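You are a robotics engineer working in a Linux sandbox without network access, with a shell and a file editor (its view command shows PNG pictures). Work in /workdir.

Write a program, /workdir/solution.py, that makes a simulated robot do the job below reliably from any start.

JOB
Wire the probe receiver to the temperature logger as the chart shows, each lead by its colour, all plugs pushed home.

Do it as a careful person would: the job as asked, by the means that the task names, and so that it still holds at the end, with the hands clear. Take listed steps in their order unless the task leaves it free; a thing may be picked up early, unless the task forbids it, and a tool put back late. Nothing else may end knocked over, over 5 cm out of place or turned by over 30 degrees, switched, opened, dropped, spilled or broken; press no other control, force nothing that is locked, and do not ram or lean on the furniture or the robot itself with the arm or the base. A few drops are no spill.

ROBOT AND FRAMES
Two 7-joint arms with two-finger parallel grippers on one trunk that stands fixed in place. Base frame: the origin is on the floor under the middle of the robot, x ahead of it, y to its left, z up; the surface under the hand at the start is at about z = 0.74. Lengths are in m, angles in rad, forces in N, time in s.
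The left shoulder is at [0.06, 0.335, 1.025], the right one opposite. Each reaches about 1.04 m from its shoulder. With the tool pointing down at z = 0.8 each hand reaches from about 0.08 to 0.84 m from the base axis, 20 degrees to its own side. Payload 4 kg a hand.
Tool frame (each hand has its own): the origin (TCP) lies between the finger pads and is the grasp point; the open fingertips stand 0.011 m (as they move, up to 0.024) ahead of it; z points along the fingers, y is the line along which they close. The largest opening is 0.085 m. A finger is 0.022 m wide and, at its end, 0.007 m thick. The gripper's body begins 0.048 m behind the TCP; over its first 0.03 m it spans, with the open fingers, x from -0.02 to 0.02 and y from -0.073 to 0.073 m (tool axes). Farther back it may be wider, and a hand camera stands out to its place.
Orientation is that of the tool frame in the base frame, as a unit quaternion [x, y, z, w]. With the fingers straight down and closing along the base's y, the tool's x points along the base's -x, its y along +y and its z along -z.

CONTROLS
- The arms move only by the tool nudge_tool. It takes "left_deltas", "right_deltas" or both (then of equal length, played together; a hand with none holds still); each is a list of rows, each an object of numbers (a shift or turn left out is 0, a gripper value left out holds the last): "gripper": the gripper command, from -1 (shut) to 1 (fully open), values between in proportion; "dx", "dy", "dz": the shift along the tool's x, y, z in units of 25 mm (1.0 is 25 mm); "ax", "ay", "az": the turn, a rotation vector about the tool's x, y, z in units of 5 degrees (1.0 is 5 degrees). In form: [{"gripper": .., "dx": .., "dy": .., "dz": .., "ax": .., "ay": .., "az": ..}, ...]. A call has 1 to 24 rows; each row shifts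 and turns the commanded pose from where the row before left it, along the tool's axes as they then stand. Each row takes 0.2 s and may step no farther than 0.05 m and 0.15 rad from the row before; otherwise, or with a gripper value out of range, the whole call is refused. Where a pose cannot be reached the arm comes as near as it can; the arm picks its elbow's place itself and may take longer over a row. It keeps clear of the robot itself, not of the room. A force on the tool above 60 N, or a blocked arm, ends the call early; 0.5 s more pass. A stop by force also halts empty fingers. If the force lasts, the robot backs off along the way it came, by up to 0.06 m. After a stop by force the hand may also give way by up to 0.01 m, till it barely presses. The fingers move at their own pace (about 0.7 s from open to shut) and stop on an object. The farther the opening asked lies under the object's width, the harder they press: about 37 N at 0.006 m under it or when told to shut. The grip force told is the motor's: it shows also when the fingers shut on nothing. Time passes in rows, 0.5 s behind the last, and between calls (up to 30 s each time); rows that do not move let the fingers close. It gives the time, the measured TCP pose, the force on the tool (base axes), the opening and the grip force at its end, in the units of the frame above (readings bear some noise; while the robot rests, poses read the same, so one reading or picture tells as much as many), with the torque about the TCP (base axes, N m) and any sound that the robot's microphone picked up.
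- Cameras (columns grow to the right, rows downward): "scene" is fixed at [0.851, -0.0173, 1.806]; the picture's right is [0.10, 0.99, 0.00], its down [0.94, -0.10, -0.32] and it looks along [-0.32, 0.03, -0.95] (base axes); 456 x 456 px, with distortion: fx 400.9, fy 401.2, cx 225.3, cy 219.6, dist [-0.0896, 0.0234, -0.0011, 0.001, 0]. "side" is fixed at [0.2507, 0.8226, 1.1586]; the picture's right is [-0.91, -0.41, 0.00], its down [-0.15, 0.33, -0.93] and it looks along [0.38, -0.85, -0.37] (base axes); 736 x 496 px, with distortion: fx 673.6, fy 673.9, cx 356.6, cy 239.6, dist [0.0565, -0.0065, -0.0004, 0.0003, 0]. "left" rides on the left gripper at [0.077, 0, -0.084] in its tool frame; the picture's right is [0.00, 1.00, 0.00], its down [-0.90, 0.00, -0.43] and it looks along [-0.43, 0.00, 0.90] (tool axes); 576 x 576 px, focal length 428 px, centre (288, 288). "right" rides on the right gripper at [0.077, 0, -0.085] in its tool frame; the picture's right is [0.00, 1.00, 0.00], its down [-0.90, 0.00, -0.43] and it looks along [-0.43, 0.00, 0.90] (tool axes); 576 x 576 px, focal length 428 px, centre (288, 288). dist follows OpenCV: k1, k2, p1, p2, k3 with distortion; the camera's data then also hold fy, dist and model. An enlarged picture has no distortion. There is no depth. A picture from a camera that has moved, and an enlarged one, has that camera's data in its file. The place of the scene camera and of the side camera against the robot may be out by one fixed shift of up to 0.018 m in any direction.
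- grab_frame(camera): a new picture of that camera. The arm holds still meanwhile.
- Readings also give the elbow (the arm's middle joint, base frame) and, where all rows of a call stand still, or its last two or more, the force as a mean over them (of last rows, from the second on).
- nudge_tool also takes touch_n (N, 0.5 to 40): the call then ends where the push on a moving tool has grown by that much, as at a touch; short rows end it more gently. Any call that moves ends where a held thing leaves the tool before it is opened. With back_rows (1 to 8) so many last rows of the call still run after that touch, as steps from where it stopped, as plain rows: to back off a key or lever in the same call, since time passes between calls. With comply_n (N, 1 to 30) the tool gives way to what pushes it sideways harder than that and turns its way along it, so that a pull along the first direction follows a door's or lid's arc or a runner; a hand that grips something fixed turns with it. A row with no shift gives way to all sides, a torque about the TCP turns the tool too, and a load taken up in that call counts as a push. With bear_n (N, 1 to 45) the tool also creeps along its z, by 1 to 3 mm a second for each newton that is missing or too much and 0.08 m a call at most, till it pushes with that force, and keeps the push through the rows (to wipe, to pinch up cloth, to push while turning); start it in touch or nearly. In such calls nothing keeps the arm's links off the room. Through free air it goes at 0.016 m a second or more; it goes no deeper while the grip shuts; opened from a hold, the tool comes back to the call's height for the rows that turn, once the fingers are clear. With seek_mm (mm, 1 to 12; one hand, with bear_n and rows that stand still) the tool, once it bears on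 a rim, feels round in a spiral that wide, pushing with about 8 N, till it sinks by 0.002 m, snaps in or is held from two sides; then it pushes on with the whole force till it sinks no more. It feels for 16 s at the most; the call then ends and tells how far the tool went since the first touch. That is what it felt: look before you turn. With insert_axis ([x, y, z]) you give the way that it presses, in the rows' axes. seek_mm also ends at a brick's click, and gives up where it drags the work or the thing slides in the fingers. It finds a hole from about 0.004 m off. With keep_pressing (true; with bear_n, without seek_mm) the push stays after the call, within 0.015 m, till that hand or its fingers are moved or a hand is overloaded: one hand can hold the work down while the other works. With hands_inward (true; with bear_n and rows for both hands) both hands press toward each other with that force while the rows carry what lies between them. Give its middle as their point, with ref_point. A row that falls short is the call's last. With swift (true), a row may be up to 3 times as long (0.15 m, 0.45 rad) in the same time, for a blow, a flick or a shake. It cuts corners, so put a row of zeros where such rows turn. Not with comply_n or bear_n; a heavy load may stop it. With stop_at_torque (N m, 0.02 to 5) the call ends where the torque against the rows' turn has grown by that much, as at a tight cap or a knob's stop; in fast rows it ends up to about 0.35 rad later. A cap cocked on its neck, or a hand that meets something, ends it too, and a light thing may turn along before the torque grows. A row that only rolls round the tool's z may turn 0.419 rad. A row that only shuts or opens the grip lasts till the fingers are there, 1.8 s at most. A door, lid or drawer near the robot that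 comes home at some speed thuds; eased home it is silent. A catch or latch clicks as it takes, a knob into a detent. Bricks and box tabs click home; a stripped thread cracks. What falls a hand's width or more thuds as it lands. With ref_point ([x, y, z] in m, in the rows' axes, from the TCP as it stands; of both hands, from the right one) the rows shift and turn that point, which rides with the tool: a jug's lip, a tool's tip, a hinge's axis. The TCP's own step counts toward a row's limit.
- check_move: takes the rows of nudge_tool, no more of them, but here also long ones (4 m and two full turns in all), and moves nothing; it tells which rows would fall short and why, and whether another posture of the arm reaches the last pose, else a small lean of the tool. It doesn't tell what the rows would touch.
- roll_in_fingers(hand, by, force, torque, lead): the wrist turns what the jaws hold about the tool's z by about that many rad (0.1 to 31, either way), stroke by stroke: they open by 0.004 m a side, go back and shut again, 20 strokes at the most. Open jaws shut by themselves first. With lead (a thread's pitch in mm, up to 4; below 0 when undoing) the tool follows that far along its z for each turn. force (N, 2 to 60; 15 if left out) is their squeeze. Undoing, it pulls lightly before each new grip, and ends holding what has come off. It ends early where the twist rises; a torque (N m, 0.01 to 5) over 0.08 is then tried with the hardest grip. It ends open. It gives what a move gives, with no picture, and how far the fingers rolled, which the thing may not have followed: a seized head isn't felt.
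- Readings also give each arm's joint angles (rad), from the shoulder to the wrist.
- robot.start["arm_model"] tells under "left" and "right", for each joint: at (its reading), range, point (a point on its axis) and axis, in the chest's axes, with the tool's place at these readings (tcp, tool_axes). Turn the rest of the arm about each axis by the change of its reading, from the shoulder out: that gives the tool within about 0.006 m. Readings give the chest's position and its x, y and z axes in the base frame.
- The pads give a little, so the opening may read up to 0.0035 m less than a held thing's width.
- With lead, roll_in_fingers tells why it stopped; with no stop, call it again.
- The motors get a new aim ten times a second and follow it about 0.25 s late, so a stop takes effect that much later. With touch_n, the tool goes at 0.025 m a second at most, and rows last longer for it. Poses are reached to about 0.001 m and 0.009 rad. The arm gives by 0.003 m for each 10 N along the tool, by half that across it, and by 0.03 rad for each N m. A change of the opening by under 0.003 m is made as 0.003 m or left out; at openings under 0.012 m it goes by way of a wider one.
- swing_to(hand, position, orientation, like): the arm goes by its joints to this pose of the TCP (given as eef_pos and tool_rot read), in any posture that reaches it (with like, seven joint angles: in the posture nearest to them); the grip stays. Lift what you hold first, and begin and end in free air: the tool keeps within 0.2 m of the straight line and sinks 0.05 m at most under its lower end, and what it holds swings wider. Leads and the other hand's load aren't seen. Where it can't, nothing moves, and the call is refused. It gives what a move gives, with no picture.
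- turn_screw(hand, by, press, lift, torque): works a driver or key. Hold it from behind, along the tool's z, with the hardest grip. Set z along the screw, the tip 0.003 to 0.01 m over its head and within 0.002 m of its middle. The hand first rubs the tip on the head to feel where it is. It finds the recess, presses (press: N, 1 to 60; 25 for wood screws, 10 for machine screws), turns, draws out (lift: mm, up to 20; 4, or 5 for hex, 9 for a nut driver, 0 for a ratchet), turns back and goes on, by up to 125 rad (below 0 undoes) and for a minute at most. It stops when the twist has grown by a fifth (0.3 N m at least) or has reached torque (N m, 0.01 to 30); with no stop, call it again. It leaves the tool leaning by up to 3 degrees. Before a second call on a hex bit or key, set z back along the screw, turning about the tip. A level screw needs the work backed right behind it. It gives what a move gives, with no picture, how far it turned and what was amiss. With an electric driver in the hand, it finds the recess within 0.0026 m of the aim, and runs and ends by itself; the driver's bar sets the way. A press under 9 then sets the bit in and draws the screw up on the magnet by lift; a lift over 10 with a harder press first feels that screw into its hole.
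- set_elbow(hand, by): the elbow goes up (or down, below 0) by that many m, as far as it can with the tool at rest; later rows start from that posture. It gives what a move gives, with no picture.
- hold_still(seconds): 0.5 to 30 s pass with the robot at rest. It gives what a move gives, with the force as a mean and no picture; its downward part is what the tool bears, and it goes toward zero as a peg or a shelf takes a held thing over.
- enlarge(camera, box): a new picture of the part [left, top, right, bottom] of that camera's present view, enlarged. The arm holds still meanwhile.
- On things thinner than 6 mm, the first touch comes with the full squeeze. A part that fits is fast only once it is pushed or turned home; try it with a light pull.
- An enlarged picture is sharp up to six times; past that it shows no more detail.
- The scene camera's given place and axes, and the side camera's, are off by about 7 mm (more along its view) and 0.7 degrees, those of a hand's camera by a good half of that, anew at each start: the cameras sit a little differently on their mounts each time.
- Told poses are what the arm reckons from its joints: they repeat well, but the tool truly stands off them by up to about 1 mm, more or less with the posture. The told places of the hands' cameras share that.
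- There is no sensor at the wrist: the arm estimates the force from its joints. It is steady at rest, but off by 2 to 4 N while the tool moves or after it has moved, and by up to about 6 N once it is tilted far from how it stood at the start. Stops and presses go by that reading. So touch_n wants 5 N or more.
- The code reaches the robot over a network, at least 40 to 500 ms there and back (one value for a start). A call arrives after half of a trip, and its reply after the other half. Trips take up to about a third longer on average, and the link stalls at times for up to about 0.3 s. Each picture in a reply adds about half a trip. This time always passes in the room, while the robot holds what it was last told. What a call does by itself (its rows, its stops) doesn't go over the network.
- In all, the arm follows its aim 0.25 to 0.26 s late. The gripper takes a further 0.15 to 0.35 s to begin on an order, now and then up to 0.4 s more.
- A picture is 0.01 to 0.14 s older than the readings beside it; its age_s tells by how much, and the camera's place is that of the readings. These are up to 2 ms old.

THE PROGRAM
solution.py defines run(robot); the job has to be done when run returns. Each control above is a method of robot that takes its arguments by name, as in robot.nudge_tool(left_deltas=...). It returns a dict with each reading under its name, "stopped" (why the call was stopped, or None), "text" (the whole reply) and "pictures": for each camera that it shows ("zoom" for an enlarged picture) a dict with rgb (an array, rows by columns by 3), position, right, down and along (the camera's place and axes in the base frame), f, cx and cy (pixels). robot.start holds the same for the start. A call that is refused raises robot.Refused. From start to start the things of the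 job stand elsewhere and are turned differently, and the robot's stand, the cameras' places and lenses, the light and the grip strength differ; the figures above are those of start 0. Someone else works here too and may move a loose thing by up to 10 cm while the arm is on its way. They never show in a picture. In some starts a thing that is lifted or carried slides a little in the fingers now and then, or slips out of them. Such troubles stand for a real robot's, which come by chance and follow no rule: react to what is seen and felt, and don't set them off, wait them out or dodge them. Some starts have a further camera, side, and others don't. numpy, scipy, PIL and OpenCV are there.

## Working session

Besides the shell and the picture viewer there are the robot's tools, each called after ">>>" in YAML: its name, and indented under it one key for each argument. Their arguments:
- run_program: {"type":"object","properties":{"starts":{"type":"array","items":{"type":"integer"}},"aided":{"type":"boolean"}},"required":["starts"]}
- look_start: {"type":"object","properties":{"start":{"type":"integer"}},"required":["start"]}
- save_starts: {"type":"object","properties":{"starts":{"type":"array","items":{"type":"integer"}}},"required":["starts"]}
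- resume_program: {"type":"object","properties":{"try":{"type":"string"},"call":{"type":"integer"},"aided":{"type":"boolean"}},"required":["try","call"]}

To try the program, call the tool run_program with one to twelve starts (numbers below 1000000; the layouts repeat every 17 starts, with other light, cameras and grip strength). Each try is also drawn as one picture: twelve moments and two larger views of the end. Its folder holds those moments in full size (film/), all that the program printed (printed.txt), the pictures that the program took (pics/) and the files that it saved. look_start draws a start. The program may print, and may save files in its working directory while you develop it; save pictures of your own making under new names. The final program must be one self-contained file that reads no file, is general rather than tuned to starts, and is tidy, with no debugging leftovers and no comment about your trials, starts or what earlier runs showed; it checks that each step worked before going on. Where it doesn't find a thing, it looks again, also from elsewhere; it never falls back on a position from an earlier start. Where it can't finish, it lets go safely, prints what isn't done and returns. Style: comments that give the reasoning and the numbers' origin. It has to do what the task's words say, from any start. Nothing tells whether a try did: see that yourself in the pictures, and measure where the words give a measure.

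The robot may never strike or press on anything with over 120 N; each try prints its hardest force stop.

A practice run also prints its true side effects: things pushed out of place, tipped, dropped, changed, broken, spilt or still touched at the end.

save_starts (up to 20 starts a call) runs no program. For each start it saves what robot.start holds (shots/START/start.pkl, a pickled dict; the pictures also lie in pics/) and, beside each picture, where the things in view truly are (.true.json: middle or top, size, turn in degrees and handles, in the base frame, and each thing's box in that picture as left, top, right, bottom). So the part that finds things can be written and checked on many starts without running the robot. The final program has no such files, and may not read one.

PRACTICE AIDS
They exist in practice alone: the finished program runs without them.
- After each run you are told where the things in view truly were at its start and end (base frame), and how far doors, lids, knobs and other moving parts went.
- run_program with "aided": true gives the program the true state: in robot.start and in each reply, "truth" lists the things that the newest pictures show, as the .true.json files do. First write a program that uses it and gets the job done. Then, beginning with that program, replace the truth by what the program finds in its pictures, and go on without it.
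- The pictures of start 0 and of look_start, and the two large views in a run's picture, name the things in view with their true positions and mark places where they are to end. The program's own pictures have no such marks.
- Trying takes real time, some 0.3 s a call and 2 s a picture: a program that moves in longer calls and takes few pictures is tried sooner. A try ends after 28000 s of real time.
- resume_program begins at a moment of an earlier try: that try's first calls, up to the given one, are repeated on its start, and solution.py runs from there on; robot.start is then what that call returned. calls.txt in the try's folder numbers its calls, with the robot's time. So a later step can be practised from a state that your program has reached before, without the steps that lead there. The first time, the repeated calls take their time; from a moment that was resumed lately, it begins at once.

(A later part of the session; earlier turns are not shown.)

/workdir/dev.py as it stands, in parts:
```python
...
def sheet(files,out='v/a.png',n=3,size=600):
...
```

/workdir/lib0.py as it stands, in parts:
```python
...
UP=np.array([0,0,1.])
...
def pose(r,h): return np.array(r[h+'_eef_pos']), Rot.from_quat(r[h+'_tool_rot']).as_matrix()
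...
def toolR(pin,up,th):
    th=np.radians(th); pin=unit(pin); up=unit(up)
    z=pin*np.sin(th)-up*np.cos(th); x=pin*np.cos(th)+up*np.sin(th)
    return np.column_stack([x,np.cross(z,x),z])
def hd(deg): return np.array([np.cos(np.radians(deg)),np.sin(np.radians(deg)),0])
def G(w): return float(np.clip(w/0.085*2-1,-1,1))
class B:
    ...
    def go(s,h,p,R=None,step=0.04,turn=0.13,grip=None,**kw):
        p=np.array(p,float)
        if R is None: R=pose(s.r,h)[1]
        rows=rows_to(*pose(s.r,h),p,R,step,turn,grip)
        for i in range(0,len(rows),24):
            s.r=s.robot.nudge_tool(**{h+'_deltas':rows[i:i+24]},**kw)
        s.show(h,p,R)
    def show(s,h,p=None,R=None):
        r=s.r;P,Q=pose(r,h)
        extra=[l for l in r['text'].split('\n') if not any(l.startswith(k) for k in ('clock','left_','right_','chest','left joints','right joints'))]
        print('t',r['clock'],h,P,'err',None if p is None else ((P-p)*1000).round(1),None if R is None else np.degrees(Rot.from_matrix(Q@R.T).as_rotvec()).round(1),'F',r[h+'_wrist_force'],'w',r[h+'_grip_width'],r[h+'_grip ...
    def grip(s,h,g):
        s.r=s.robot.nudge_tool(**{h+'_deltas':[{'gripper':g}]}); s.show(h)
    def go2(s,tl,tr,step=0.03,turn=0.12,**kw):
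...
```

>>> run_program:
  starts: [0]
  aided: true

```text
start 0: the program ran to its end; ended at 37 s after 28 calls; force stops 0; side effects: red lead a is still touched; red lead b is still touched; red lead is still touched; picture: runs/006_start0/film.png
truly, at the start (base frame, m): red lead middle [0.619, -0.327, 0.742]; red plug middle [0.77, -0.341, 0.747], turned -95.0 degrees; red plug middle [0.468, -0.314, 0.747], turned -95.0 degrees; orange lead middle [0.575, 0.19, 0.742]; orange plug middle [0.726, 0.196, 0.747], turned -88.0 degrees; orange plug middle [0.423, 0.183, 0.747], turned -88.0 degrees; purple lead middle [0.725, 0.249, 0.743]; purple plug middle [0.87, 0.205, 0.747], turned -108.0 degrees; purple plug middle [0.576, 0.286, 0.747], turned -102.0 degrees; blue lead middle [0.629, -0.275, 0.742]; blue plug middle [0.778, -0.302, 0.747], turned -100.0 degrees; blue plug middle [0.479, -0.248, 0.747], turned -100.0 degrees; white lead middle [0.585, 0.363, 0.742]; white plug middle [0.728, 0.413, 0.747], turned -71.0 degrees; white plug middle [0.443, 0.312, 0.747], turned -71.0 degrees; yellow lead middle [0.619, 0.237, 0.743]
truly, at the end (base frame, m): red lead middle [0.331, -0.085, 0.816]; red plug middle [0.371, -0.012, 0.748], turned 103.0 degrees; red plug middle [0.383, -0.185, 0.825], turned -10.0 degrees; orange lead middle [0.575, 0.19, 0.742]; orange plug middle [0.726, 0.196, 0.747], turned -88.0 degrees; orange plug middle [0.423, 0.183, 0.747], turned -88.0 degrees; purple lead middle [0.725, 0.249, 0.743]; purple plug middle [0.87, 0.205, 0.747], turned -108.0 degrees; purple plug middle [0.576, 0.286, 0.747], turned -102.0 degrees; blue lead middle [0.629, -0.275, 0.742]; blue plug middle [0.778, -0.302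, 0.747], turned -100.0 degrees; blue plug middle [0.479, -0.248, 0.747], turned -100.0 degrees; white lead middle [0.585, 0.363, 0.742]; white plug middle [0.728, 0.413, 0.747], turned -71.0 degrees; white plug middle [0.443, 0.312, 0.747], turned -71.0 degrees; yellow lead middle [0.619, 0.237, 0.743]
.8 right [ 0.4794 -0.3147  0.8251] err [-0.1  0.3 -0.4] [ 0.3  0.3 -0.1] F [1.0, -0.1, 1.1] w 0.0295 0.0 q [-0.23  1.18 -0.56  1.03  0.3   1.81  2.78] None []
t 14.3 right [ 0.4798 -0.3155  0.7656] err [ 0.3 -0.5  0.1] [-0.4 -0.2 -0.1] F [1.3, -0.7, 0.4] w 0.0295 0.1 q [-0.22  1.26 -0.54  1.03  0.33  1.72  2.79] None []
t 15.5 right [ 0.4799 -0.315   0.7657] err None None F [1.3, -0.7, 0.2] w 0.014 37.1 q [-0.22  1.26 -0.54  1.03  0.33  1.72  2.79] None []
t 16.9 right [ 0.4792 -0.3157  0.8859] err [-0.3 -0.7  0.4] [ 0.1 -0.  -0. ] F [-0.4, 0.1, 0.4] w 0.014 37.1 q [-0.24  1.09 -0.59  1.02  0.28  1.91  2.77] None []
t 19.1 right [ 0.4491 -0.3005  1.1193] err [-0.9 -0.5 -0.7] [0.  0.1 0.1] F [-0.2, 0.3, 0.7] w 0.014 36.4 q [-0.51  0.26 -0.78  1.4   0.18  1.56  2.89] None []
t 21.4 right [ 0.3998 -0.0591  1.1002] err [-0.2  0.9  0.2] [ 0.3 -0.3  0.1] F [0.9, -1.1, 0.6] w 0.014 36.5 q [-0.04  0.54 -1.24  1.32  0.51  1.62  3.06] None []
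[([0.385, 0.005, 0.827], 7.0, 2), ([0.402, -0.055, 1.079], -30.0, 45)]
t 23.3 right [ 0.4006 -0.0611  0.9995] err [ 0.6 -1.1 -0.5] [-0.4 -0.1  0.1] F [-0.9, 0.8, 1.9] w 0.014 36.7 q [-0.08  0.69 -1.32  1.57  0.67  1.42  2.9 ] None []
[([0.385, -0.004, 0.76], 2.0, 37), ([0.403, -0.057, 0.978], -30.0, 46)]
t 25.0 right [ 0.3293 -0.0393  0.9611] err [-0.7  0.7  1.1] [0.  0.2 0. ] F [0.8, -0.5, 0.7] w 0.014 36.2 q [ 0.    0.65 -1.31  1.77  0.66  1.26  2.7 ] None []
[([0.376, 0.009, 0.751], -8.0, 65), ([0.332, -0.035, 0.939], -30.0, 45)]
t 26.9 right [ 0.2802 -0.0398  0.8794] err [ 0.2  0.2 -0.6] [-0.1  0.1  0. ] F [1.2, 0.4, 0.3] w 0.014 36.8 q [ 0.13  0.7  -1.2   2.    0.78  1.01  2.48] None []
[([0.373, 0.009, 0.747], 15.0, 90), ([0.283, -0.036, 0.858], -30.0, 46)]
t 30.4 right [ 0.3801 -0.2006  0.8406] err [ 0.1 -0.6  0.6] [-0.1 -0.2 -0.4] F [-0.8, -1.1, -0.1] w 0.014 37.1 q [-0.82  1.82 -2.09  2.33  1.45  1.51  3.06] None []
[([0.373, -0.012, 0.751], 103.0, 67), ([0.383, -0.185, 0.825], -11.0, 11)]
t 33.2 left [ 0.3615 -0.0158  0.8507] err [-0.3 -1.2  1.2] [-0.   0.1  0.2] F [-0.5, 0.3, 0.2] w 0.0295 0.0 q [ 0.73  0.97 -0.99  1.97  1.5   1.57 -2.71] None []
t 35.2 left [ 0.3622 -0.0144  0.7688] err [ 0.4  0.2 -0.7] [-0.   0.1  0.2] F [-1.2, 1.8, -0.6] w 0.0295 0.1 q [ 0.78  1.14 -0.87  1.98  1.64  1.53 -2.86] None []
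t 36.4 left [ 0.3624 -0.0143  0.7697] err None None F [-1.4, 1.7, -0.8] w 0.014 37.0 q [ 0.78  1.14 -0.87  1.98  1.63  1.53 -2.86] None []
[([0.371, -0.012, 0.748], 103.0, 87), ([0.383, -0.185, 0.825], -10.0, 11)]
```

```bash
cd /workdir; head -c 3000 runs/006_start0/printed.txt; python3 -c "
from dev import *
fs=[f for f in sorted(glob.glob('runs/006_start0/pics/*.png')) if '/000_' not in f]
sheet(fs[1:],n=3,size=600)"
```

```text
0.3052194118499756 {'stopped': None, 'text': 'left hand would fall short: row 1 (row 1: joint 6, 7 at its end (1 is at the shoulder); short by 0.001 m and 1.745 rad; another posture of the arm reaches the last pose)', 'left hand would fall short': 'row 1 (row 1: joint 6, 7 at its end (1 is at the shoulder); short by 0.001 m and 1.745 rad; another posture of the arm reaches the last pose)', 'pictures': {}}
0.1122903823852539 {'stopped': None, 'text': 'every row is in reach', 'every row is in reach': '', 'pictures': {}}
0.2741115093231201 {'stopped': None, 'text': 'left hand would fall short: row 1 (row 1: joint 4, 6 at its end (1 is at the shoulder); short by 0.486 m and 0.0 rad; no clear posture reaches the last pose from here)', 'left hand would fall short': 'row 1 (row 1: joint 4, 6 at its end (1 is at the shoulder); short by 0.486 m and 0.0 rad; no clear posture reaches the last pose from here)', 'pictures': {}}
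t 3.6 left [0.4201 0.25   1.0007] err [0.1 0.  0.7] [-0.1  0.1  0.1] F [0.1, 0.2, 0.5] w 0.0853 0.1 q [ 0.03  0.21 -0.22  1.78  0.05  1.16  1.13] None []
t 10.6 left [0.4217 0.2499 0.9336] err [ 1.7 -0.1 13.6] [  5.2   6.  -11.9] F [-0.9, -1.2, 0.2] w 0.0853 0.0 q [-0.88  0.39 -1.5   2.53  1.79  0.63 -1.84] None ['left hand out of reach, approached as far as the arm can: row 12 (row 12: joint 4 at its end (1 is at the shoulder); short by 0.008 m and 0.122 rad)']
t 12.8 right [ 0.4794 -0.3147  0.8251] err [-0.1  0.3 -0.4] [ 0.3  0.3 -0.1] F [1.0, -0.1, 1.1] w 0.0295 0.0 q [-0.23  1.18 -0.56  1.03  0.3   1.81  2.78] None []
t 14.3 right [ 0.4798 -0.3155  0.7656] err [ 0.3 -0.5  0.1] [-0.4 -0.2 -0.1] F [1.3, -0.7, 0.4] w 0.0295 0.1 q [-0.22  1.26 -0.54  1.03  0.33  1.72  2.79] None []
t 15.5 right [ 0.4799 -0.315   0.7657] err None None F [1.3, -0.7, 0.2] w 0.014 37.1 q [-0.22  1.26 -0.54  1.03  0.33  1.72  2.79] None []
t 16.9 right [ 0.4792 -0.3157  0.8859] err [-0.3 -0.7  0.4] [ 0.1 -0.  -0. ] F [-0.4, 0.1, 0.4] w 0.014 37.1 q [-0.24  1.09 -0.59  1.02  0.28  1.91  2.77] None []
t 19.1 right [ 0.4491 -0.3005  1.1193] err [-0.9 -0.5 -0.7] [0.  0.1 0.1] F [-0.2, 0.3, 0.7] w 0.014 36.4 q [-0.51  0.26 -0.78  1.4   0.18  1.56  2.89] None []
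t 21.4 right [ 0.3998 -0.0591  1.1002] err [-0.2  0.9  0.2] [ 0.3 -0.3  0.1] F [0.9, -1.1, 0.6] w 0.014 36.5 q [-0.04  0.54 -1.24  1.32  0.51  1.62  3.06] None []
[([0.385, 0.005, 0.827], 7.0, 2), ([0.402, -0.055, 1.079], -30.0, 45)]
t 23.3 right [ 0.4006 -0.0611  0.9995] err [ 0.6 -1.1 -0.5] [-0.4 -0.1  0.1] F [-0.9, 0.8, 1.9] w 0.014 36.7 q [-0.08  0.69 -1.32  1.57  0.67  1.42  2.9 ] None []
[([0.385, -0.004, 0.76], 2.0, 37), ([0.403, -0.057, 0.978], -30.0, 46)]
t 25.0 right [ 0.3293 -0.0393  0.9611] err [-0.7  0.7  1.1] [0.  0.2 0. ] F [0.8, -0.5, 0.7] w 0.014 36.2 q [ 0.    0.65 -1.31  1.77  0.66  1.26  2.7 ] None []
[([0.376, 0.009, 0.751], -8.0, 65), ([0.332, -0.035, 0.939], -30.0, 45)]
t 26.9 right [ 0.2802 -0.0398  0.8794] err [ 0.2  0.2 -0.6] [-0.1  0.1  0. ] F [1.2, 0.4, 0.3] w 0.014 36.8 q [ 0.
```

View /workdir/v/a.png

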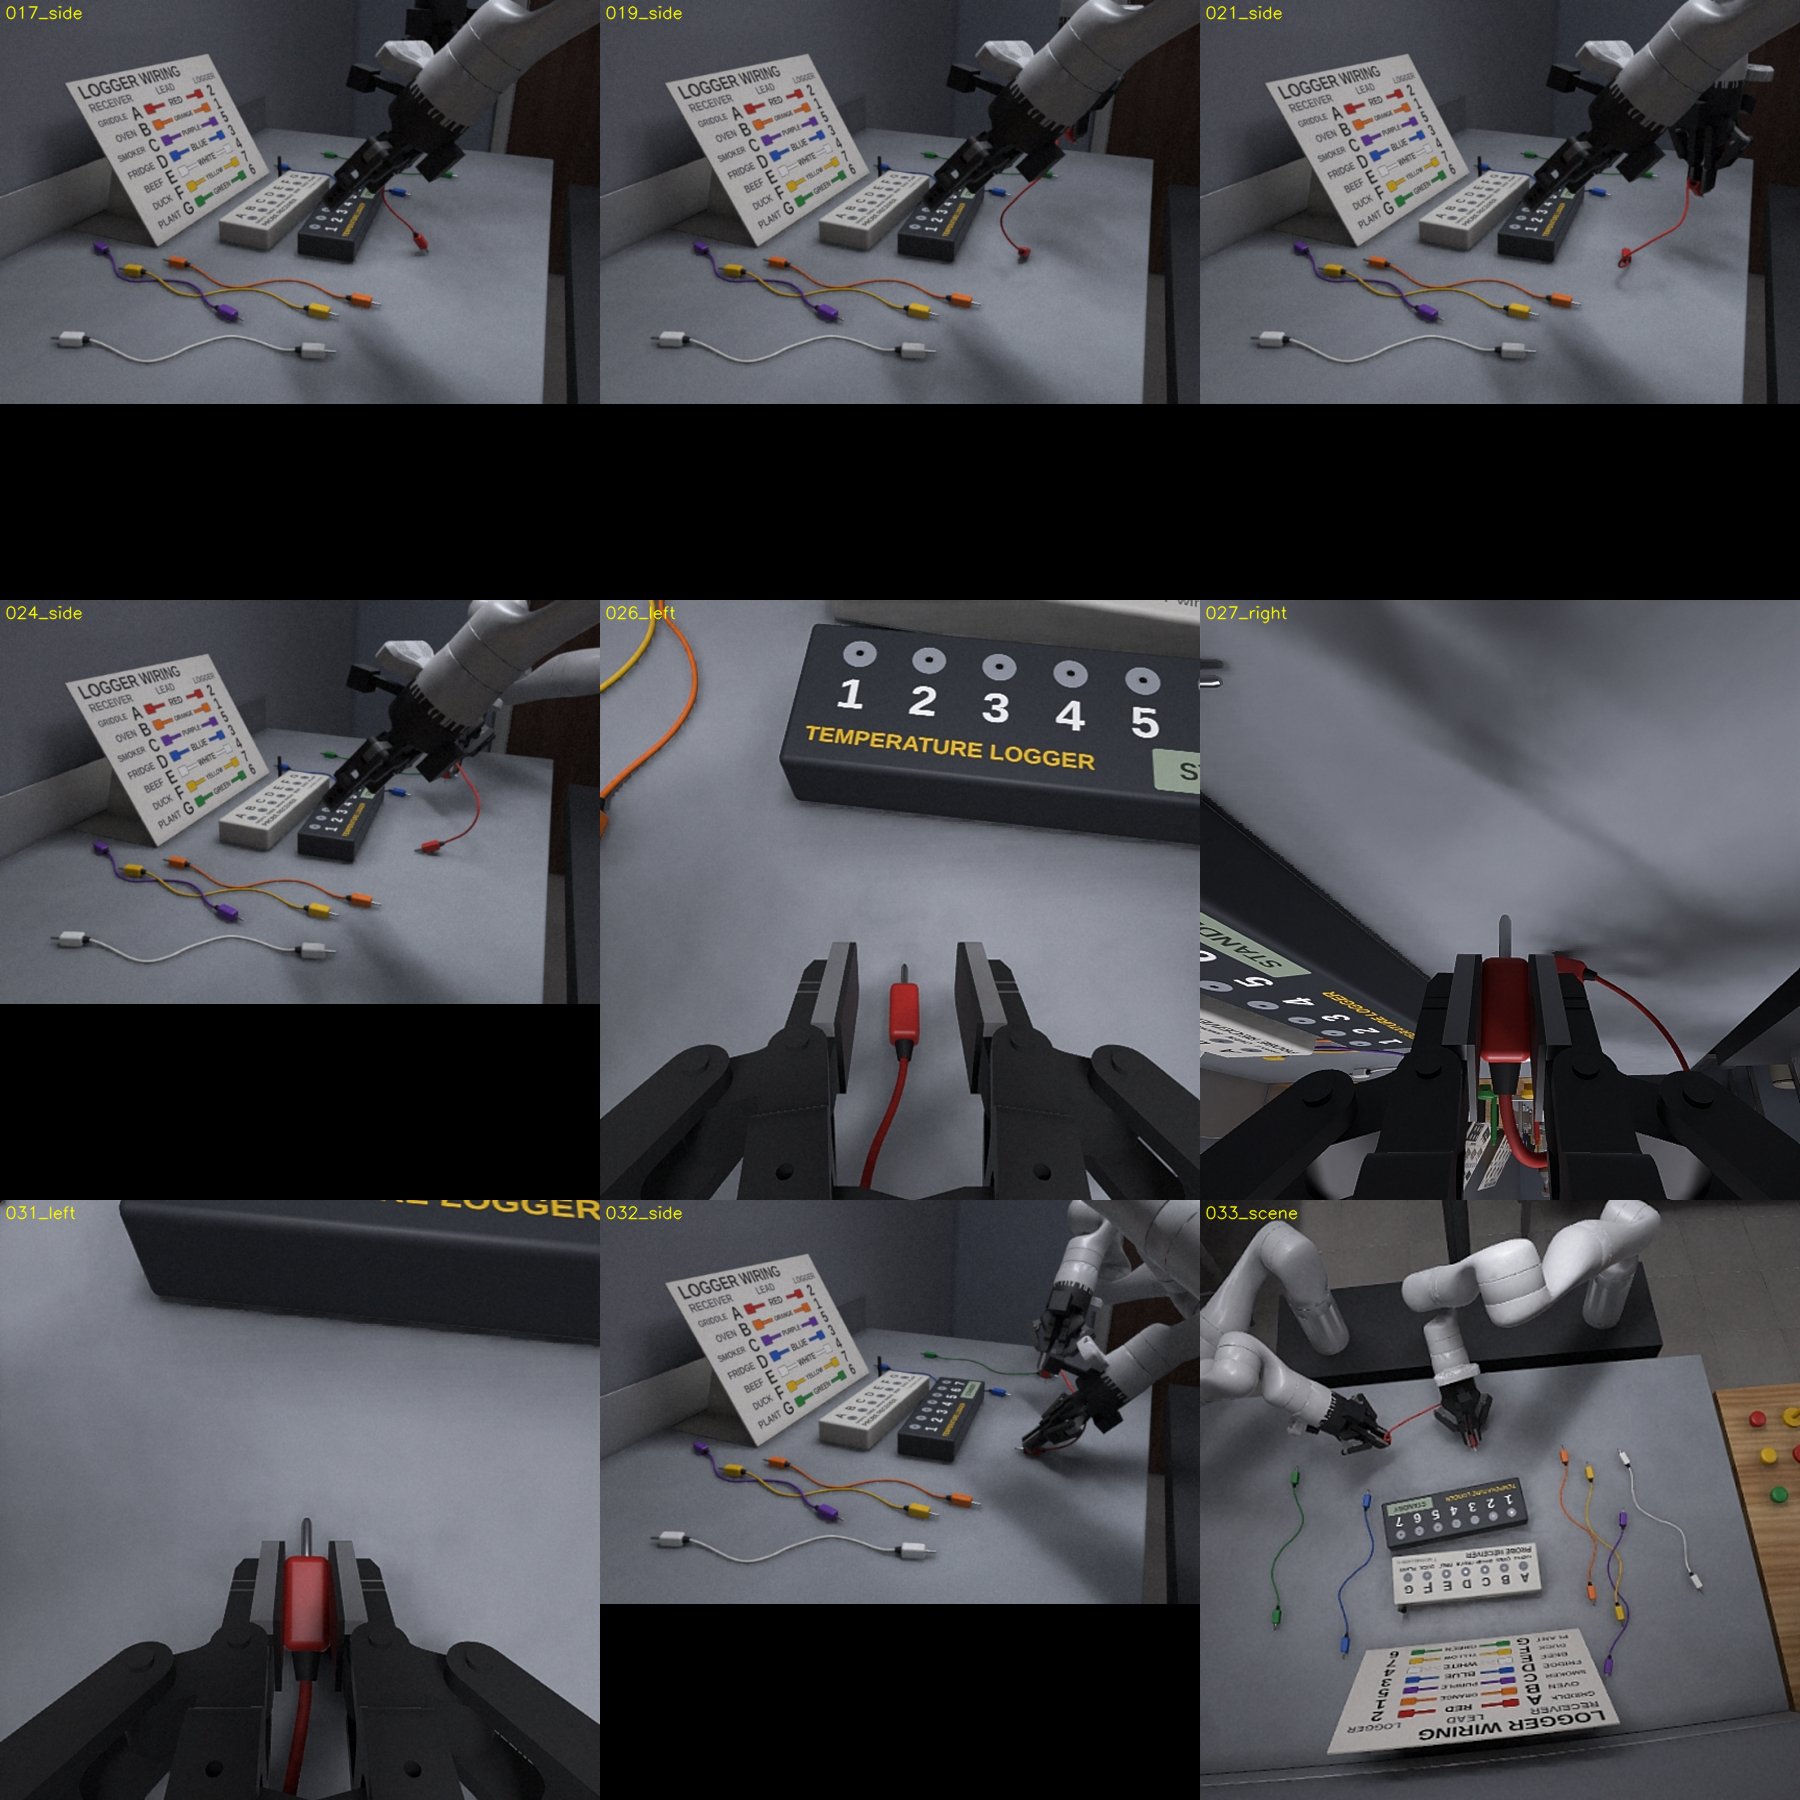

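```bash
cd /workdir; cat lib0.py > solution.py; cat >> solution.py <<'EOF'
def run(robot):
    b=B(robot)
    RL=toolR(-UP,hd(90),50);RR=toolR(-UP,hd(180),45)
    def tr(c='left',quiet=False):
        g=robot.grab_frame(camera=c);T=sorted([t for t in g['truth'] if t['name']=='red plug'],key=lambda t:t['centre'][2]);print([(t['centre'],t['yaw'],t['tilt']) for t in T]); return T[0]
    b.go('left',[0.42,0.12,0.86],RL)
    b.go('right',[0.38,-0.03,1.0],RR,step=0.02);tr()
    b.r=robot.hold_still(seconds=1.0);tr()
    b.go('right',[0.38,-0.03,1.025],RR,step=0.001);tr()
    b.go('right',[0.38,-0.03,1.08],RR,step=0.005)
    for i in range(6): t=tr()
    c=np.array(t['centre'])+0.003*UP
    p=c+0.014*hd(90)+0.010*UP
    b.go('left',p+0.06*hd(90),RL,grip=G(0.045));tr()
    b.go('left',p,RL,step=0.015);tr()
    b.grip('left',-1);tr();robot.enlarge(camera='left',box=[168,230,408,470]);robot.grab_frame(camera='right')
    b.go('right',[0.38,-0.10,0.90],RR,step=0.02);tr();tr('right');tr('side')
EOF
```

```text
(no output)
```

>>> resume_program:
  try: "004_start0"
  call: 9
  aided: true

```text
start 0: the program ran to its end; ended at 47 s after 27 calls; force stops 0; side effects: red lead a is still touched; red lead b is still touched; picture: runs/007_start0/film.png
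truly, at the start (base frame, m): red lead middle [0.619, -0.327, 0.742]; red plug middle [0.77, -0.341, 0.747], turned -95.0 degrees; red plug middle [0.468, -0.314, 0.747], turned -95.0 degrees; orange lead middle [0.575, 0.19, 0.742]; orange plug middle [0.726, 0.196, 0.747], turned -88.0 degrees; orange plug middle [0.423, 0.183, 0.747], turned -88.0 degrees; purple lead middle [0.725, 0.249, 0.743]; purple plug middle [0.87, 0.205, 0.747], turned -108.0 degrees; purple plug middle [0.576, 0.286, 0.747], turned -102.0 degrees; blue lead middle [0.629, -0.275, 0.742]; blue plug middle [0.778, -0.302, 0.747], turned -100.0 degrees; blue plug middle [0.479, -0.248, 0.747], turned -100.0 degrees; white lead middle [0.585, 0.363, 0.742]; white plug middle [0.728, 0.413, 0.747], turned -71.0 degrees; white plug middle [0.443, 0.312, 0.747], turned -71.0 degrees; yellow lead middle [0.619, 0.237, 0.743]
truly, at the end (base frame, m): red lead middle [0.463, -0.046, 0.903]; red plug middle [0.43, -0.017, 0.83], turned -40.0 degrees; red plug middle [0.399, -0.099, 0.888], turned -90.0 degrees; orange lead middle [0.575, 0.19, 0.742]; orange plug middle [0.726, 0.196, 0.747], turned -88.0 degrees; orange plug middle [0.423, 0.183, 0.747], turned -88.0 degrees; purple lead middle [0.725, 0.249, 0.743]; purple plug middle [0.87, 0.205, 0.747], turned -108.0 degrees; purple plug middle [0.576, 0.286, 0.747], turned -102.0 degrees; blue lead middle [0.629, -0.275, 0.742]; blue plug middle [0.778, -0.302, 0.747], turned -100.0 degrees; blue plug middle [0.479, -0.248, 0.747], turned -100.0 degrees; white lead middle [0.585, 0.363, 0.742]; white plug middle [0.728, 0.413, 0.747], turned -71.0 degrees; white plug middle [0.443, 0.312, 0.747], turned -71.0 degrees; yellow lead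 middle [0.619, 0.237, 0.743]
t 25.2 left [0.4193 0.121  0.8597] err [-0.7  1.  -0.3] [-0.2 -0.2  0.1] F [2.3, -1.3, 0.2] w 0.0853 0.0 q [-0.34  0.63 -0.5   2.12 -0.86  0.56 -0.88] None []
t 27.6 right [ 0.3801 -0.0287  1.    ] err [0.1 1.3 0. ] [ 0.3 -0.  -0. ] F [1.5, -0.5, 1.2] w 0.014 36.7 q [ 0.51  0.35 -0.92  2.09  1.26  1.14  0.98] None []
[([0.466, -0.012, 0.764], -40.0, 13), ([0.4, -0.028, 0.988], -90.0, 3)]
[([0.466, -0.013, 0.764], -40.0, 12), ([0.4, -0.028, 0.988], -90.0, 3)]
t 35.6 right [ 0.3802 -0.0308  1.0248] err [ 0.2 -0.8 -0.2] [ 0.3 -0.  -0.1] F [0.3, -0.9, -1.5] w 0.014 37.0 q [ 0.46  0.29 -0.95  2.05  1.19  1.14  1.08] None []
[([0.432, -0.018, 0.775], -41.0, 9), ([0.4, -0.031, 1.013], -90.0, 3)]
t 38.6 right [ 0.3795 -0.0298  1.0802] err [-0.5  0.2  0.2] [-0.3 -0.3  0.4] F [0.4, -0.6, -0.2] w 0.014 36.4 q [ 0.39  0.19 -0.99  1.94  1.05  1.16  1.31] None []
[([0.431, -0.016, 0.831], -40.0, 9), ([0.399, -0.03, 1.068], -90.0, 3)]
[([0.431, -0.016, 0.831], -40.0, 9), ([0.399, -0.03, 1.068], -90.0, 3)]
[([0.431, -0.016, 0.831], -40.0, 9), ([0.399, -0.03, 1.068], -90.0, 3)]
[([0.431, -0.016, 0.831], -40.0, 9), ([0.399, -0.03, 1.068], -90.0, 3)]
[([0.431, -0.016, 0.831], -40.0, 9), ([0.399, -0.03, 1.068], -90.0, 3)]
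[([0.431, -0.016, 0.831], -40.0, 9), ([0.399, -0.03, 1.068], -90.0, 3)]
t 40.8 left [0.4312 0.0572 0.8442] err [ 0.2 -0.8  0.2] [0.3 0.2 0.1] F [1.0, -0.7, 0.4] w 0.0454 0.0 q [-0.17  0.7  -0.51  2.07 -0.92  0.45 -0.95] None []
[([0.431, -0.016, 0.831], -40.0, 9), ([0.399, -0.03, 1.068], -90.0, 3)]
t 42.3 left [ 0.4307 -0.0018  0.8441] err [-0.3  0.2  0.1] [-0.2 -0.1  0.1] F [1.9, -0.5, -0.7] w 0.0454 0.1 q [-0.04  0.73 -0.55  2.02 -0.98  0.36 -1.  ] None []
[([0.431, -0.017, 0.83], -40.0, 9), ([0.399, -0.03, 1.068], -90.0, 3)]
t 43.8 left [ 0.4305 -0.0016  0.8442] err None None F [1.8, -0.6, -0.8] w 0.0194 36.3 q [-0.04  0.73 -0.55  2.02 -0.98  0.36 -1.  ] None []
[([0.43, -0.017, 0.83], -40.0, 8), ([0.399, -0.03, 1.068], -90.0, 3)]
t 46.7 right [ 0.3794 -0.0992  0.9   ] err [-0.6  0.8  0. ] [ 0.3  0.1 -0.1] F [0.7, -0.3, 0.2] w 0.014 36.3 q [ 0.54  0.51 -0.82  2.43  1.63  1.09  0.48] None []
[([0.43, -0.017, 0.83], -40.0, 8), ([0.399, -0.099, 0.888], -90.0, 3)]
[([0.43, -0.017, 0.83], -40.0, 8), ([0.399, -0.099, 0.888], -90.0, 3)]
[([0.43, -0.017, 0.83], -40.0, 8), ([0.399, -0.099, 0.888], -90.0, 3)]
```

```bash
cd /workdir; python3 -c "
from dev import *
fs=[f for f in sorted(glob.glob('runs/007_start0/pics/*.png')) if '/000_' not in f]
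print(len(fs))
sheet(fs[-9:],n=3,size=600)"
```

```text
17
```

View /workdir/v/a.png

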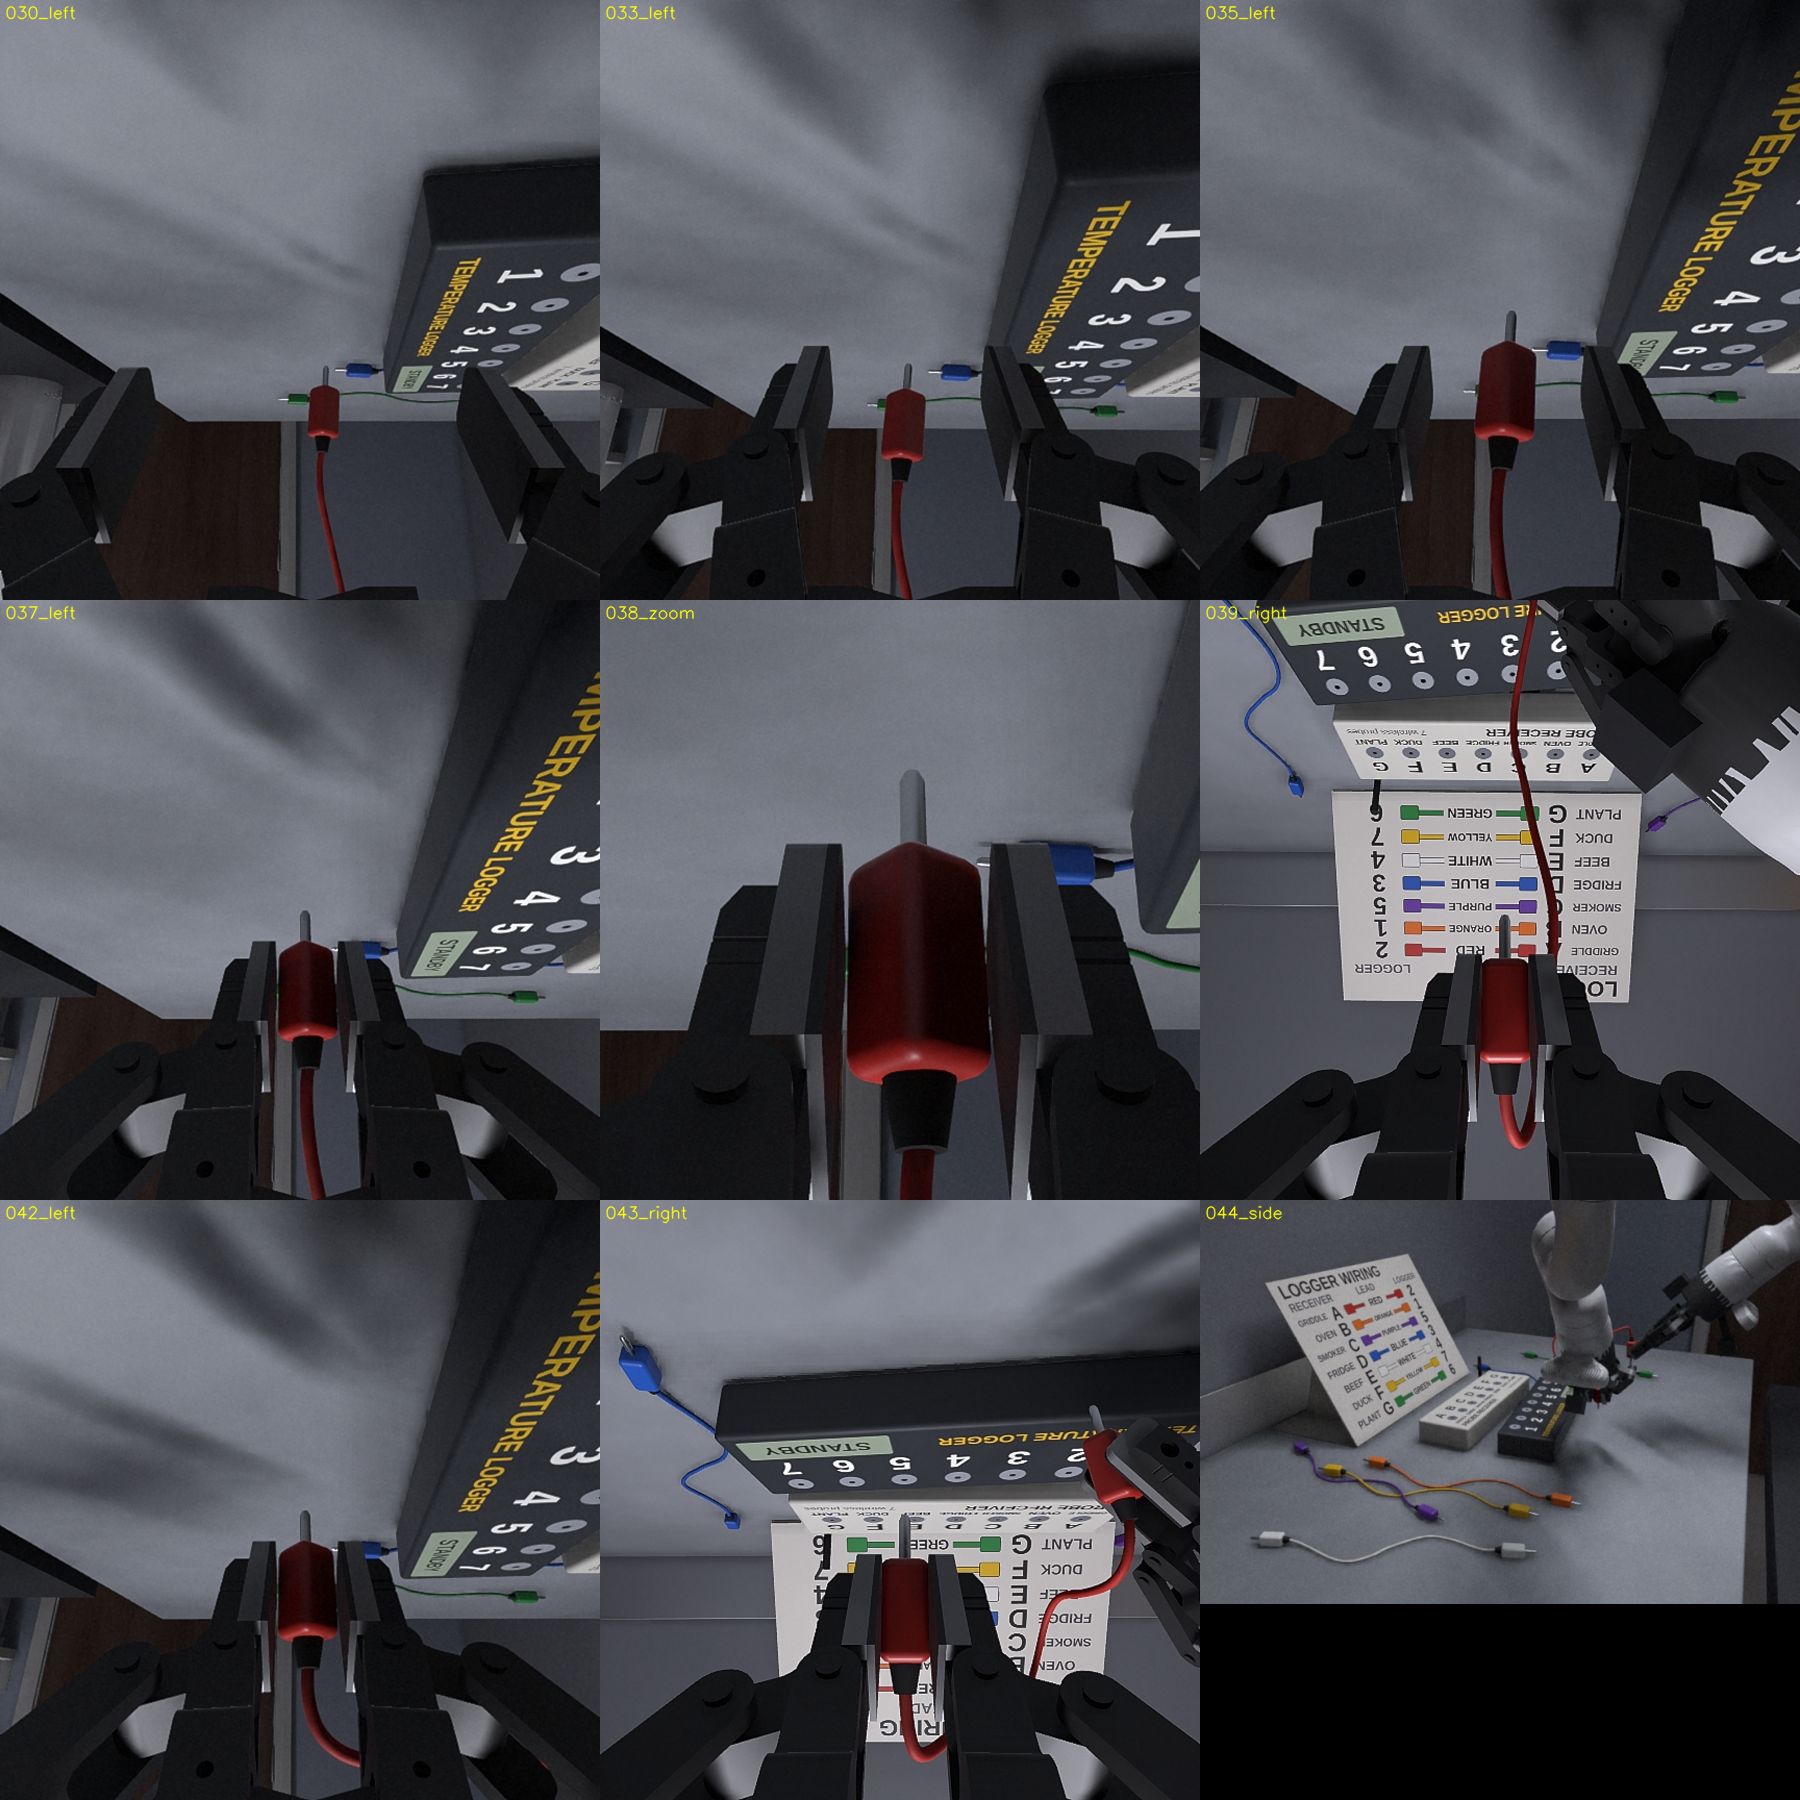

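```bash
cd /workdir; tail -3 runs/007_start0/calls.txt; cat lib0.py > solution.py; cat >> solution.py <<'EOF'
def run(robot):
    b=B(robot)
    def tr(c='left'):
        g=robot.grab_frame(camera=c);T=[t for t in g['truth'] if t['name']=='red plug'];print([(t['centre'],t['yaw'],t['tilt']) for t in T]); return T
    RL=toolR(-UP,hd(90),42);RR=toolR(-UP,hd(180),48)
    b.go2(([0.45,0.05,0.90],RL),([0.38,-0.06,0.90],RR))
    S={'left':np.array([0.667,0.0712,0.775]),'right':np.array([0.5554,0.0207,0.7745])}
    b.go2((S['left']+[0,0.016,0.09],RL),(S['right']+[-0.019,0,0.09],RR))
    T=tr('left');tr('right');tr('side')
    off={}
    for h in S:
        p=pose(b.r,h)[0];t=min(T,key=lambda t:np.linalg.norm(t['centre']-p));off[h]=p-(np.array(t['centre'])-0.025*UP)
    print(off)
    b.go2((S['left']+off['left']+[0,0,0.006],RL),(S['right']+off['right']+[0,0,0.006],RR),step=0.015)
    tr('left');tr('right')
    for h,R in (('left',RL),('right',RR)):
        b.go(h,S[h]+off[h]-[0,0,0.002],R,step=0.002,touch_n=6);tr(h)
        b.r=robot.nudge_tool(**{h+'_deltas':[{}]*4},bear_n=25,seek_mm=5,insert_axis=list(R.T@-UP));b.show(h)
        tr(h);robot.enlarge(camera=h,box=[188,230,388,430])
EOF
```

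```text
34 46.7 s grab_frame
35 46.9 s grab_frame
36 47.0 s grab_frame
```

>>> resume_program:
  try: "007_start0"
  call: 36
  aided: true

```text
start 0: the program ran to its end; ended at 72 s after 18 calls; force stops 0; side effects: logger is still touched; red lead a is still touched; red lead b is still touched; picture: runs/008_start0/film.png
truly, at the start (base frame, m): red lead middle [0.619, -0.327, 0.742]; red plug middle [0.77, -0.341, 0.747], turned -95.0 degrees; red plug middle [0.468, -0.314, 0.747], turned -95.0 degrees; orange lead middle [0.575, 0.19, 0.742]; orange plug middle [0.726, 0.196, 0.747], turned -88.0 degrees; orange plug middle [0.423, 0.183, 0.747], turned -88.0 degrees; purple lead middle [0.725, 0.249, 0.743]; purple plug middle [0.87, 0.205, 0.747], turned -108.0 degrees; purple plug middle [0.576, 0.286, 0.747], turned -102.0 degrees; blue lead middle [0.629, -0.275, 0.742]; blue plug middle [0.778, -0.302, 0.747], turned -100.0 degrees; blue plug middle [0.479, -0.248, 0.747], turned -100.0 degrees; white lead middle [0.585, 0.363, 0.742]; white plug middle [0.728, 0.413, 0.747], turned -71.0 degrees; white plug middle [0.443, 0.312, 0.747], turned -71.0 degrees; yellow lead middle [0.619, 0.237, 0.743]
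truly, at the end (base frame, m): red lead middle [0.633, 0.052, 0.863]; red plug middle [0.66, 0.071, 0.803], turned -36.0 degrees; red plug middle [0.553, 0.015, 0.795], turned -90.0 degrees; orange lead middle [0.575, 0.19, 0.742]; orange plug middle [0.726, 0.196, 0.747], turned -88.0 degrees; orange plug middle [0.423, 0.183, 0.747], turned -88.0 degrees; purple lead middle [0.725, 0.249, 0.743]; purple plug middle [0.87, 0.205, 0.747], turned -108.0 degrees; purple plug middle [0.576, 0.286, 0.747], turned -102.0 degrees; blue lead middle [0.629, -0.275, 0.742]; blue plug middle [0.778, -0.302, 0.747], turned -100.0 degrees; blue plug middle [0.479, -0.248, 0.747], turned -100.0 degrees; white lead middle [0.585, 0.363, 0.742]; white plug middle [0.728, 0.413, 0.747], turned -71.0 degrees; white plug middle [0.443, 0.312, 0.747], turned -71.0 degrees; yellow lead middle [0.619, 0.237, 0.743]
1.1  -0.34  1.2  -0.67  0.97 -1.16] None []
t 52.4 right [0.5364 0.0218 0.82  ] err [-0.2  1.   1.2] [-0.2  0.1  0.2] F [0.9, -0.2, 1.1] w 0.014 36.7 q [ 0.5   0.9  -0.65  1.86  1.75  1.    0.86] None []
[([0.668, 0.071, 0.806], -39.0, 16), ([0.555, 0.022, 0.807], -90.0, 6)]
[([0.668, 0.071, 0.806], -39.0, 16), ([0.555, 0.022, 0.807], -90.0, 6)]
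t 53.9 left [0.6673 0.0887 0.8176] err [-0.3  0.1  7.6] [-0.5  0.  -0.1] F [2.1, -1.6, 0.3] w 0.0194 37.2 q [-0.15  1.1  -0.34  1.2  -0.68  0.98 -1.16] stopped in row 3 (left hand): the force on the tool changed by as much as was asked; the commanded pose now lies on the row's line, as far along as the tool got ["stopped in row 3 (left hand): the force on the tool changed by as much as was asked; the commanded pose now lies on the row's line, as far along as the tool got"]
[([0.667, 0.071, 0.806], -39.0, 16), ([0.556, 0.021, 0.807], -90.0, 6)]
t 63.0 left [0.6609 0.0893 0.8118] err None None F [2.7, -1.1, 0.5] w 0.0194 37.0 q [-0.19  1.15 -0.38  1.21 -0.71  0.99 -1.08] stopped in row 4 (left hand): it sank and bears again, or is held from two sides; the commanded pose is now the measured one ['the left tool went since the first touch: [-0.0064, 0.0006, -0.0059]', 'stopped in row 4 (left hand): it sank and bears again, or is held from two sides; the commanded pose is now the measured one']
[([0.66, 0.071, 0.802], -36.0, 18), ([0.556, 0.021, 0.807], -90.0, 6)]
t 64.5 right [0.5362 0.0214 0.82  ] err [-0.4  0.6  9.2] [-0.2  0.1  0.2] F [0.0, -1.1, 1.6] w 0.014 36.9 q [ 0.5   0.9  -0.65  1.86  1.75  1.    0.86] stopped in row 4 (right hand): the force on the tool changed by as much as was asked; the commanded pose now lies on the row's line, as far along as the tool got ["stopped in row 4 (right hand): the force on the tool changed by as much as was asked; the commanded pose now lies on the row's line, as far along as the tool got"]
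[([0.66, 0.071, 0.802], -36.0, 18), ([0.555, 0.021, 0.807], -90.0, 6)]
t 72.1 right [0.533 0.016 0.806] err None None F [2.5, -0.5, 1.3] w 0.014 36.3 q [ 0.57  0.94 -0.58  1.92  1.9   1.08  0.65] stopped in row 4 (right hand): it sank and bears again, or is held from two sides; the commanded pose is now the measured one ['the right tool went since the first touch: [-0.0031, -0.0058, -0.0138]', 'stopped in row 4 (right hand): it sank and bears again, or is held from two sides; the commanded pose is now the measured one']
[([0.66, 0.071, 0.803], -36.0, 18), ([0.553, 0.015, 0.795], -90.0, 1)]
```

```bash
cd /workdir; head -c 1500 runs/008_start0/printed.txt; python3 -c "
from dev import *
fs=[f for f in sorted(glob.glob('runs/008_start0/pics/*.png')) if '/000_' not in f]
print(len(fs))
sheet(fs[-11:],n=4,size=480)"
```

```text
t 48.4 left [0.4507 0.0496 0.9002] err [ 0.7 -0.4  0.2] [ 0.2  0.  -0.1] F [1.6, -0.3, -1.1] w 0.0194 37.1 q [-0.26  0.66 -0.56  2.   -0.94  0.62 -0.93] None []
t 48.4 right [ 0.3796 -0.0601  0.8994] err [-0.4 -0.1 -0.6] [-0.   0.1 -0.3] F [0.8, -1.7, 1.0] w 0.014 37.5 q [ 0.56  0.54 -0.82  2.29  1.52  1.08  0.63] None []
t 50.7 left [0.6666 0.0874 0.865 ] err [-0.4  0.2  0. ] [ 0.2  0.  -0.1] F [2.5, -0.3, -0.6] w 0.0194 36.6 q [-0.14  1.02 -0.33  1.2  -0.66  1.02 -1.23] None []
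t 50.7 right [0.5362 0.0201 0.8643] err [-0.2 -0.6 -0.2] [-0.2  0.1  0.2] F [-0.4, -0.8, 0.1] w 0.014 36.4 q [ 0.47  0.81 -0.7   1.84  1.65  1.    0.97] None []
[([0.666, 0.07, 0.853], -39.0, 16), ([0.555, 0.02, 0.851], -90.0, 6)]
[([0.666, 0.07, 0.853], -39.0, 16), ([0.555, 0.02, 0.851], -90.0, 6)]
[([0.666, 0.07, 0.853], -39.0, 16), ([0.555, 0.02, 0.852], -90.0, 6)]
{'left': array([0.0006, 0.0174, 0.037 ]), 'right': array([-0.0188,  0.0001,  0.0383])}
t 52.4 left [0.6675 0.0885 0.8177] err [-0.1 -0.1 -0.3] [-0.3  0.1 -0.1] F [2.1, -1.6, 0.6] w 0.0194 36.8 q [-0.14  1.1  -0.34  1.2  -0.67  0.97 -1.16] None []
t 52.4 right [0.5364 0.0218 0.82  ] err [-0.2  1.   1.2] [-0.2  0.1  0.2] F [0.9, -0.2, 1.1] w 0.014 36.7 q [ 0.5   0.9  -0.65  1.86  1.75  1.    0.86] None []
[([0.668, 0.071, 0.806], -39.0, 16), ([0.555, 0.022, 0.807], -90.0, 6)]
[([0.668, 0.071, 0.806], -39.0, 16), ([0.555, 0.022, 0.807], -90.0, 6)]
t 53.9 left [0.6673 0.0887 0.8176] err [-0.3  0.1  7.6] [-0.5  0.  -0.1] F [2.1, -1.6, 0.3] w12
```

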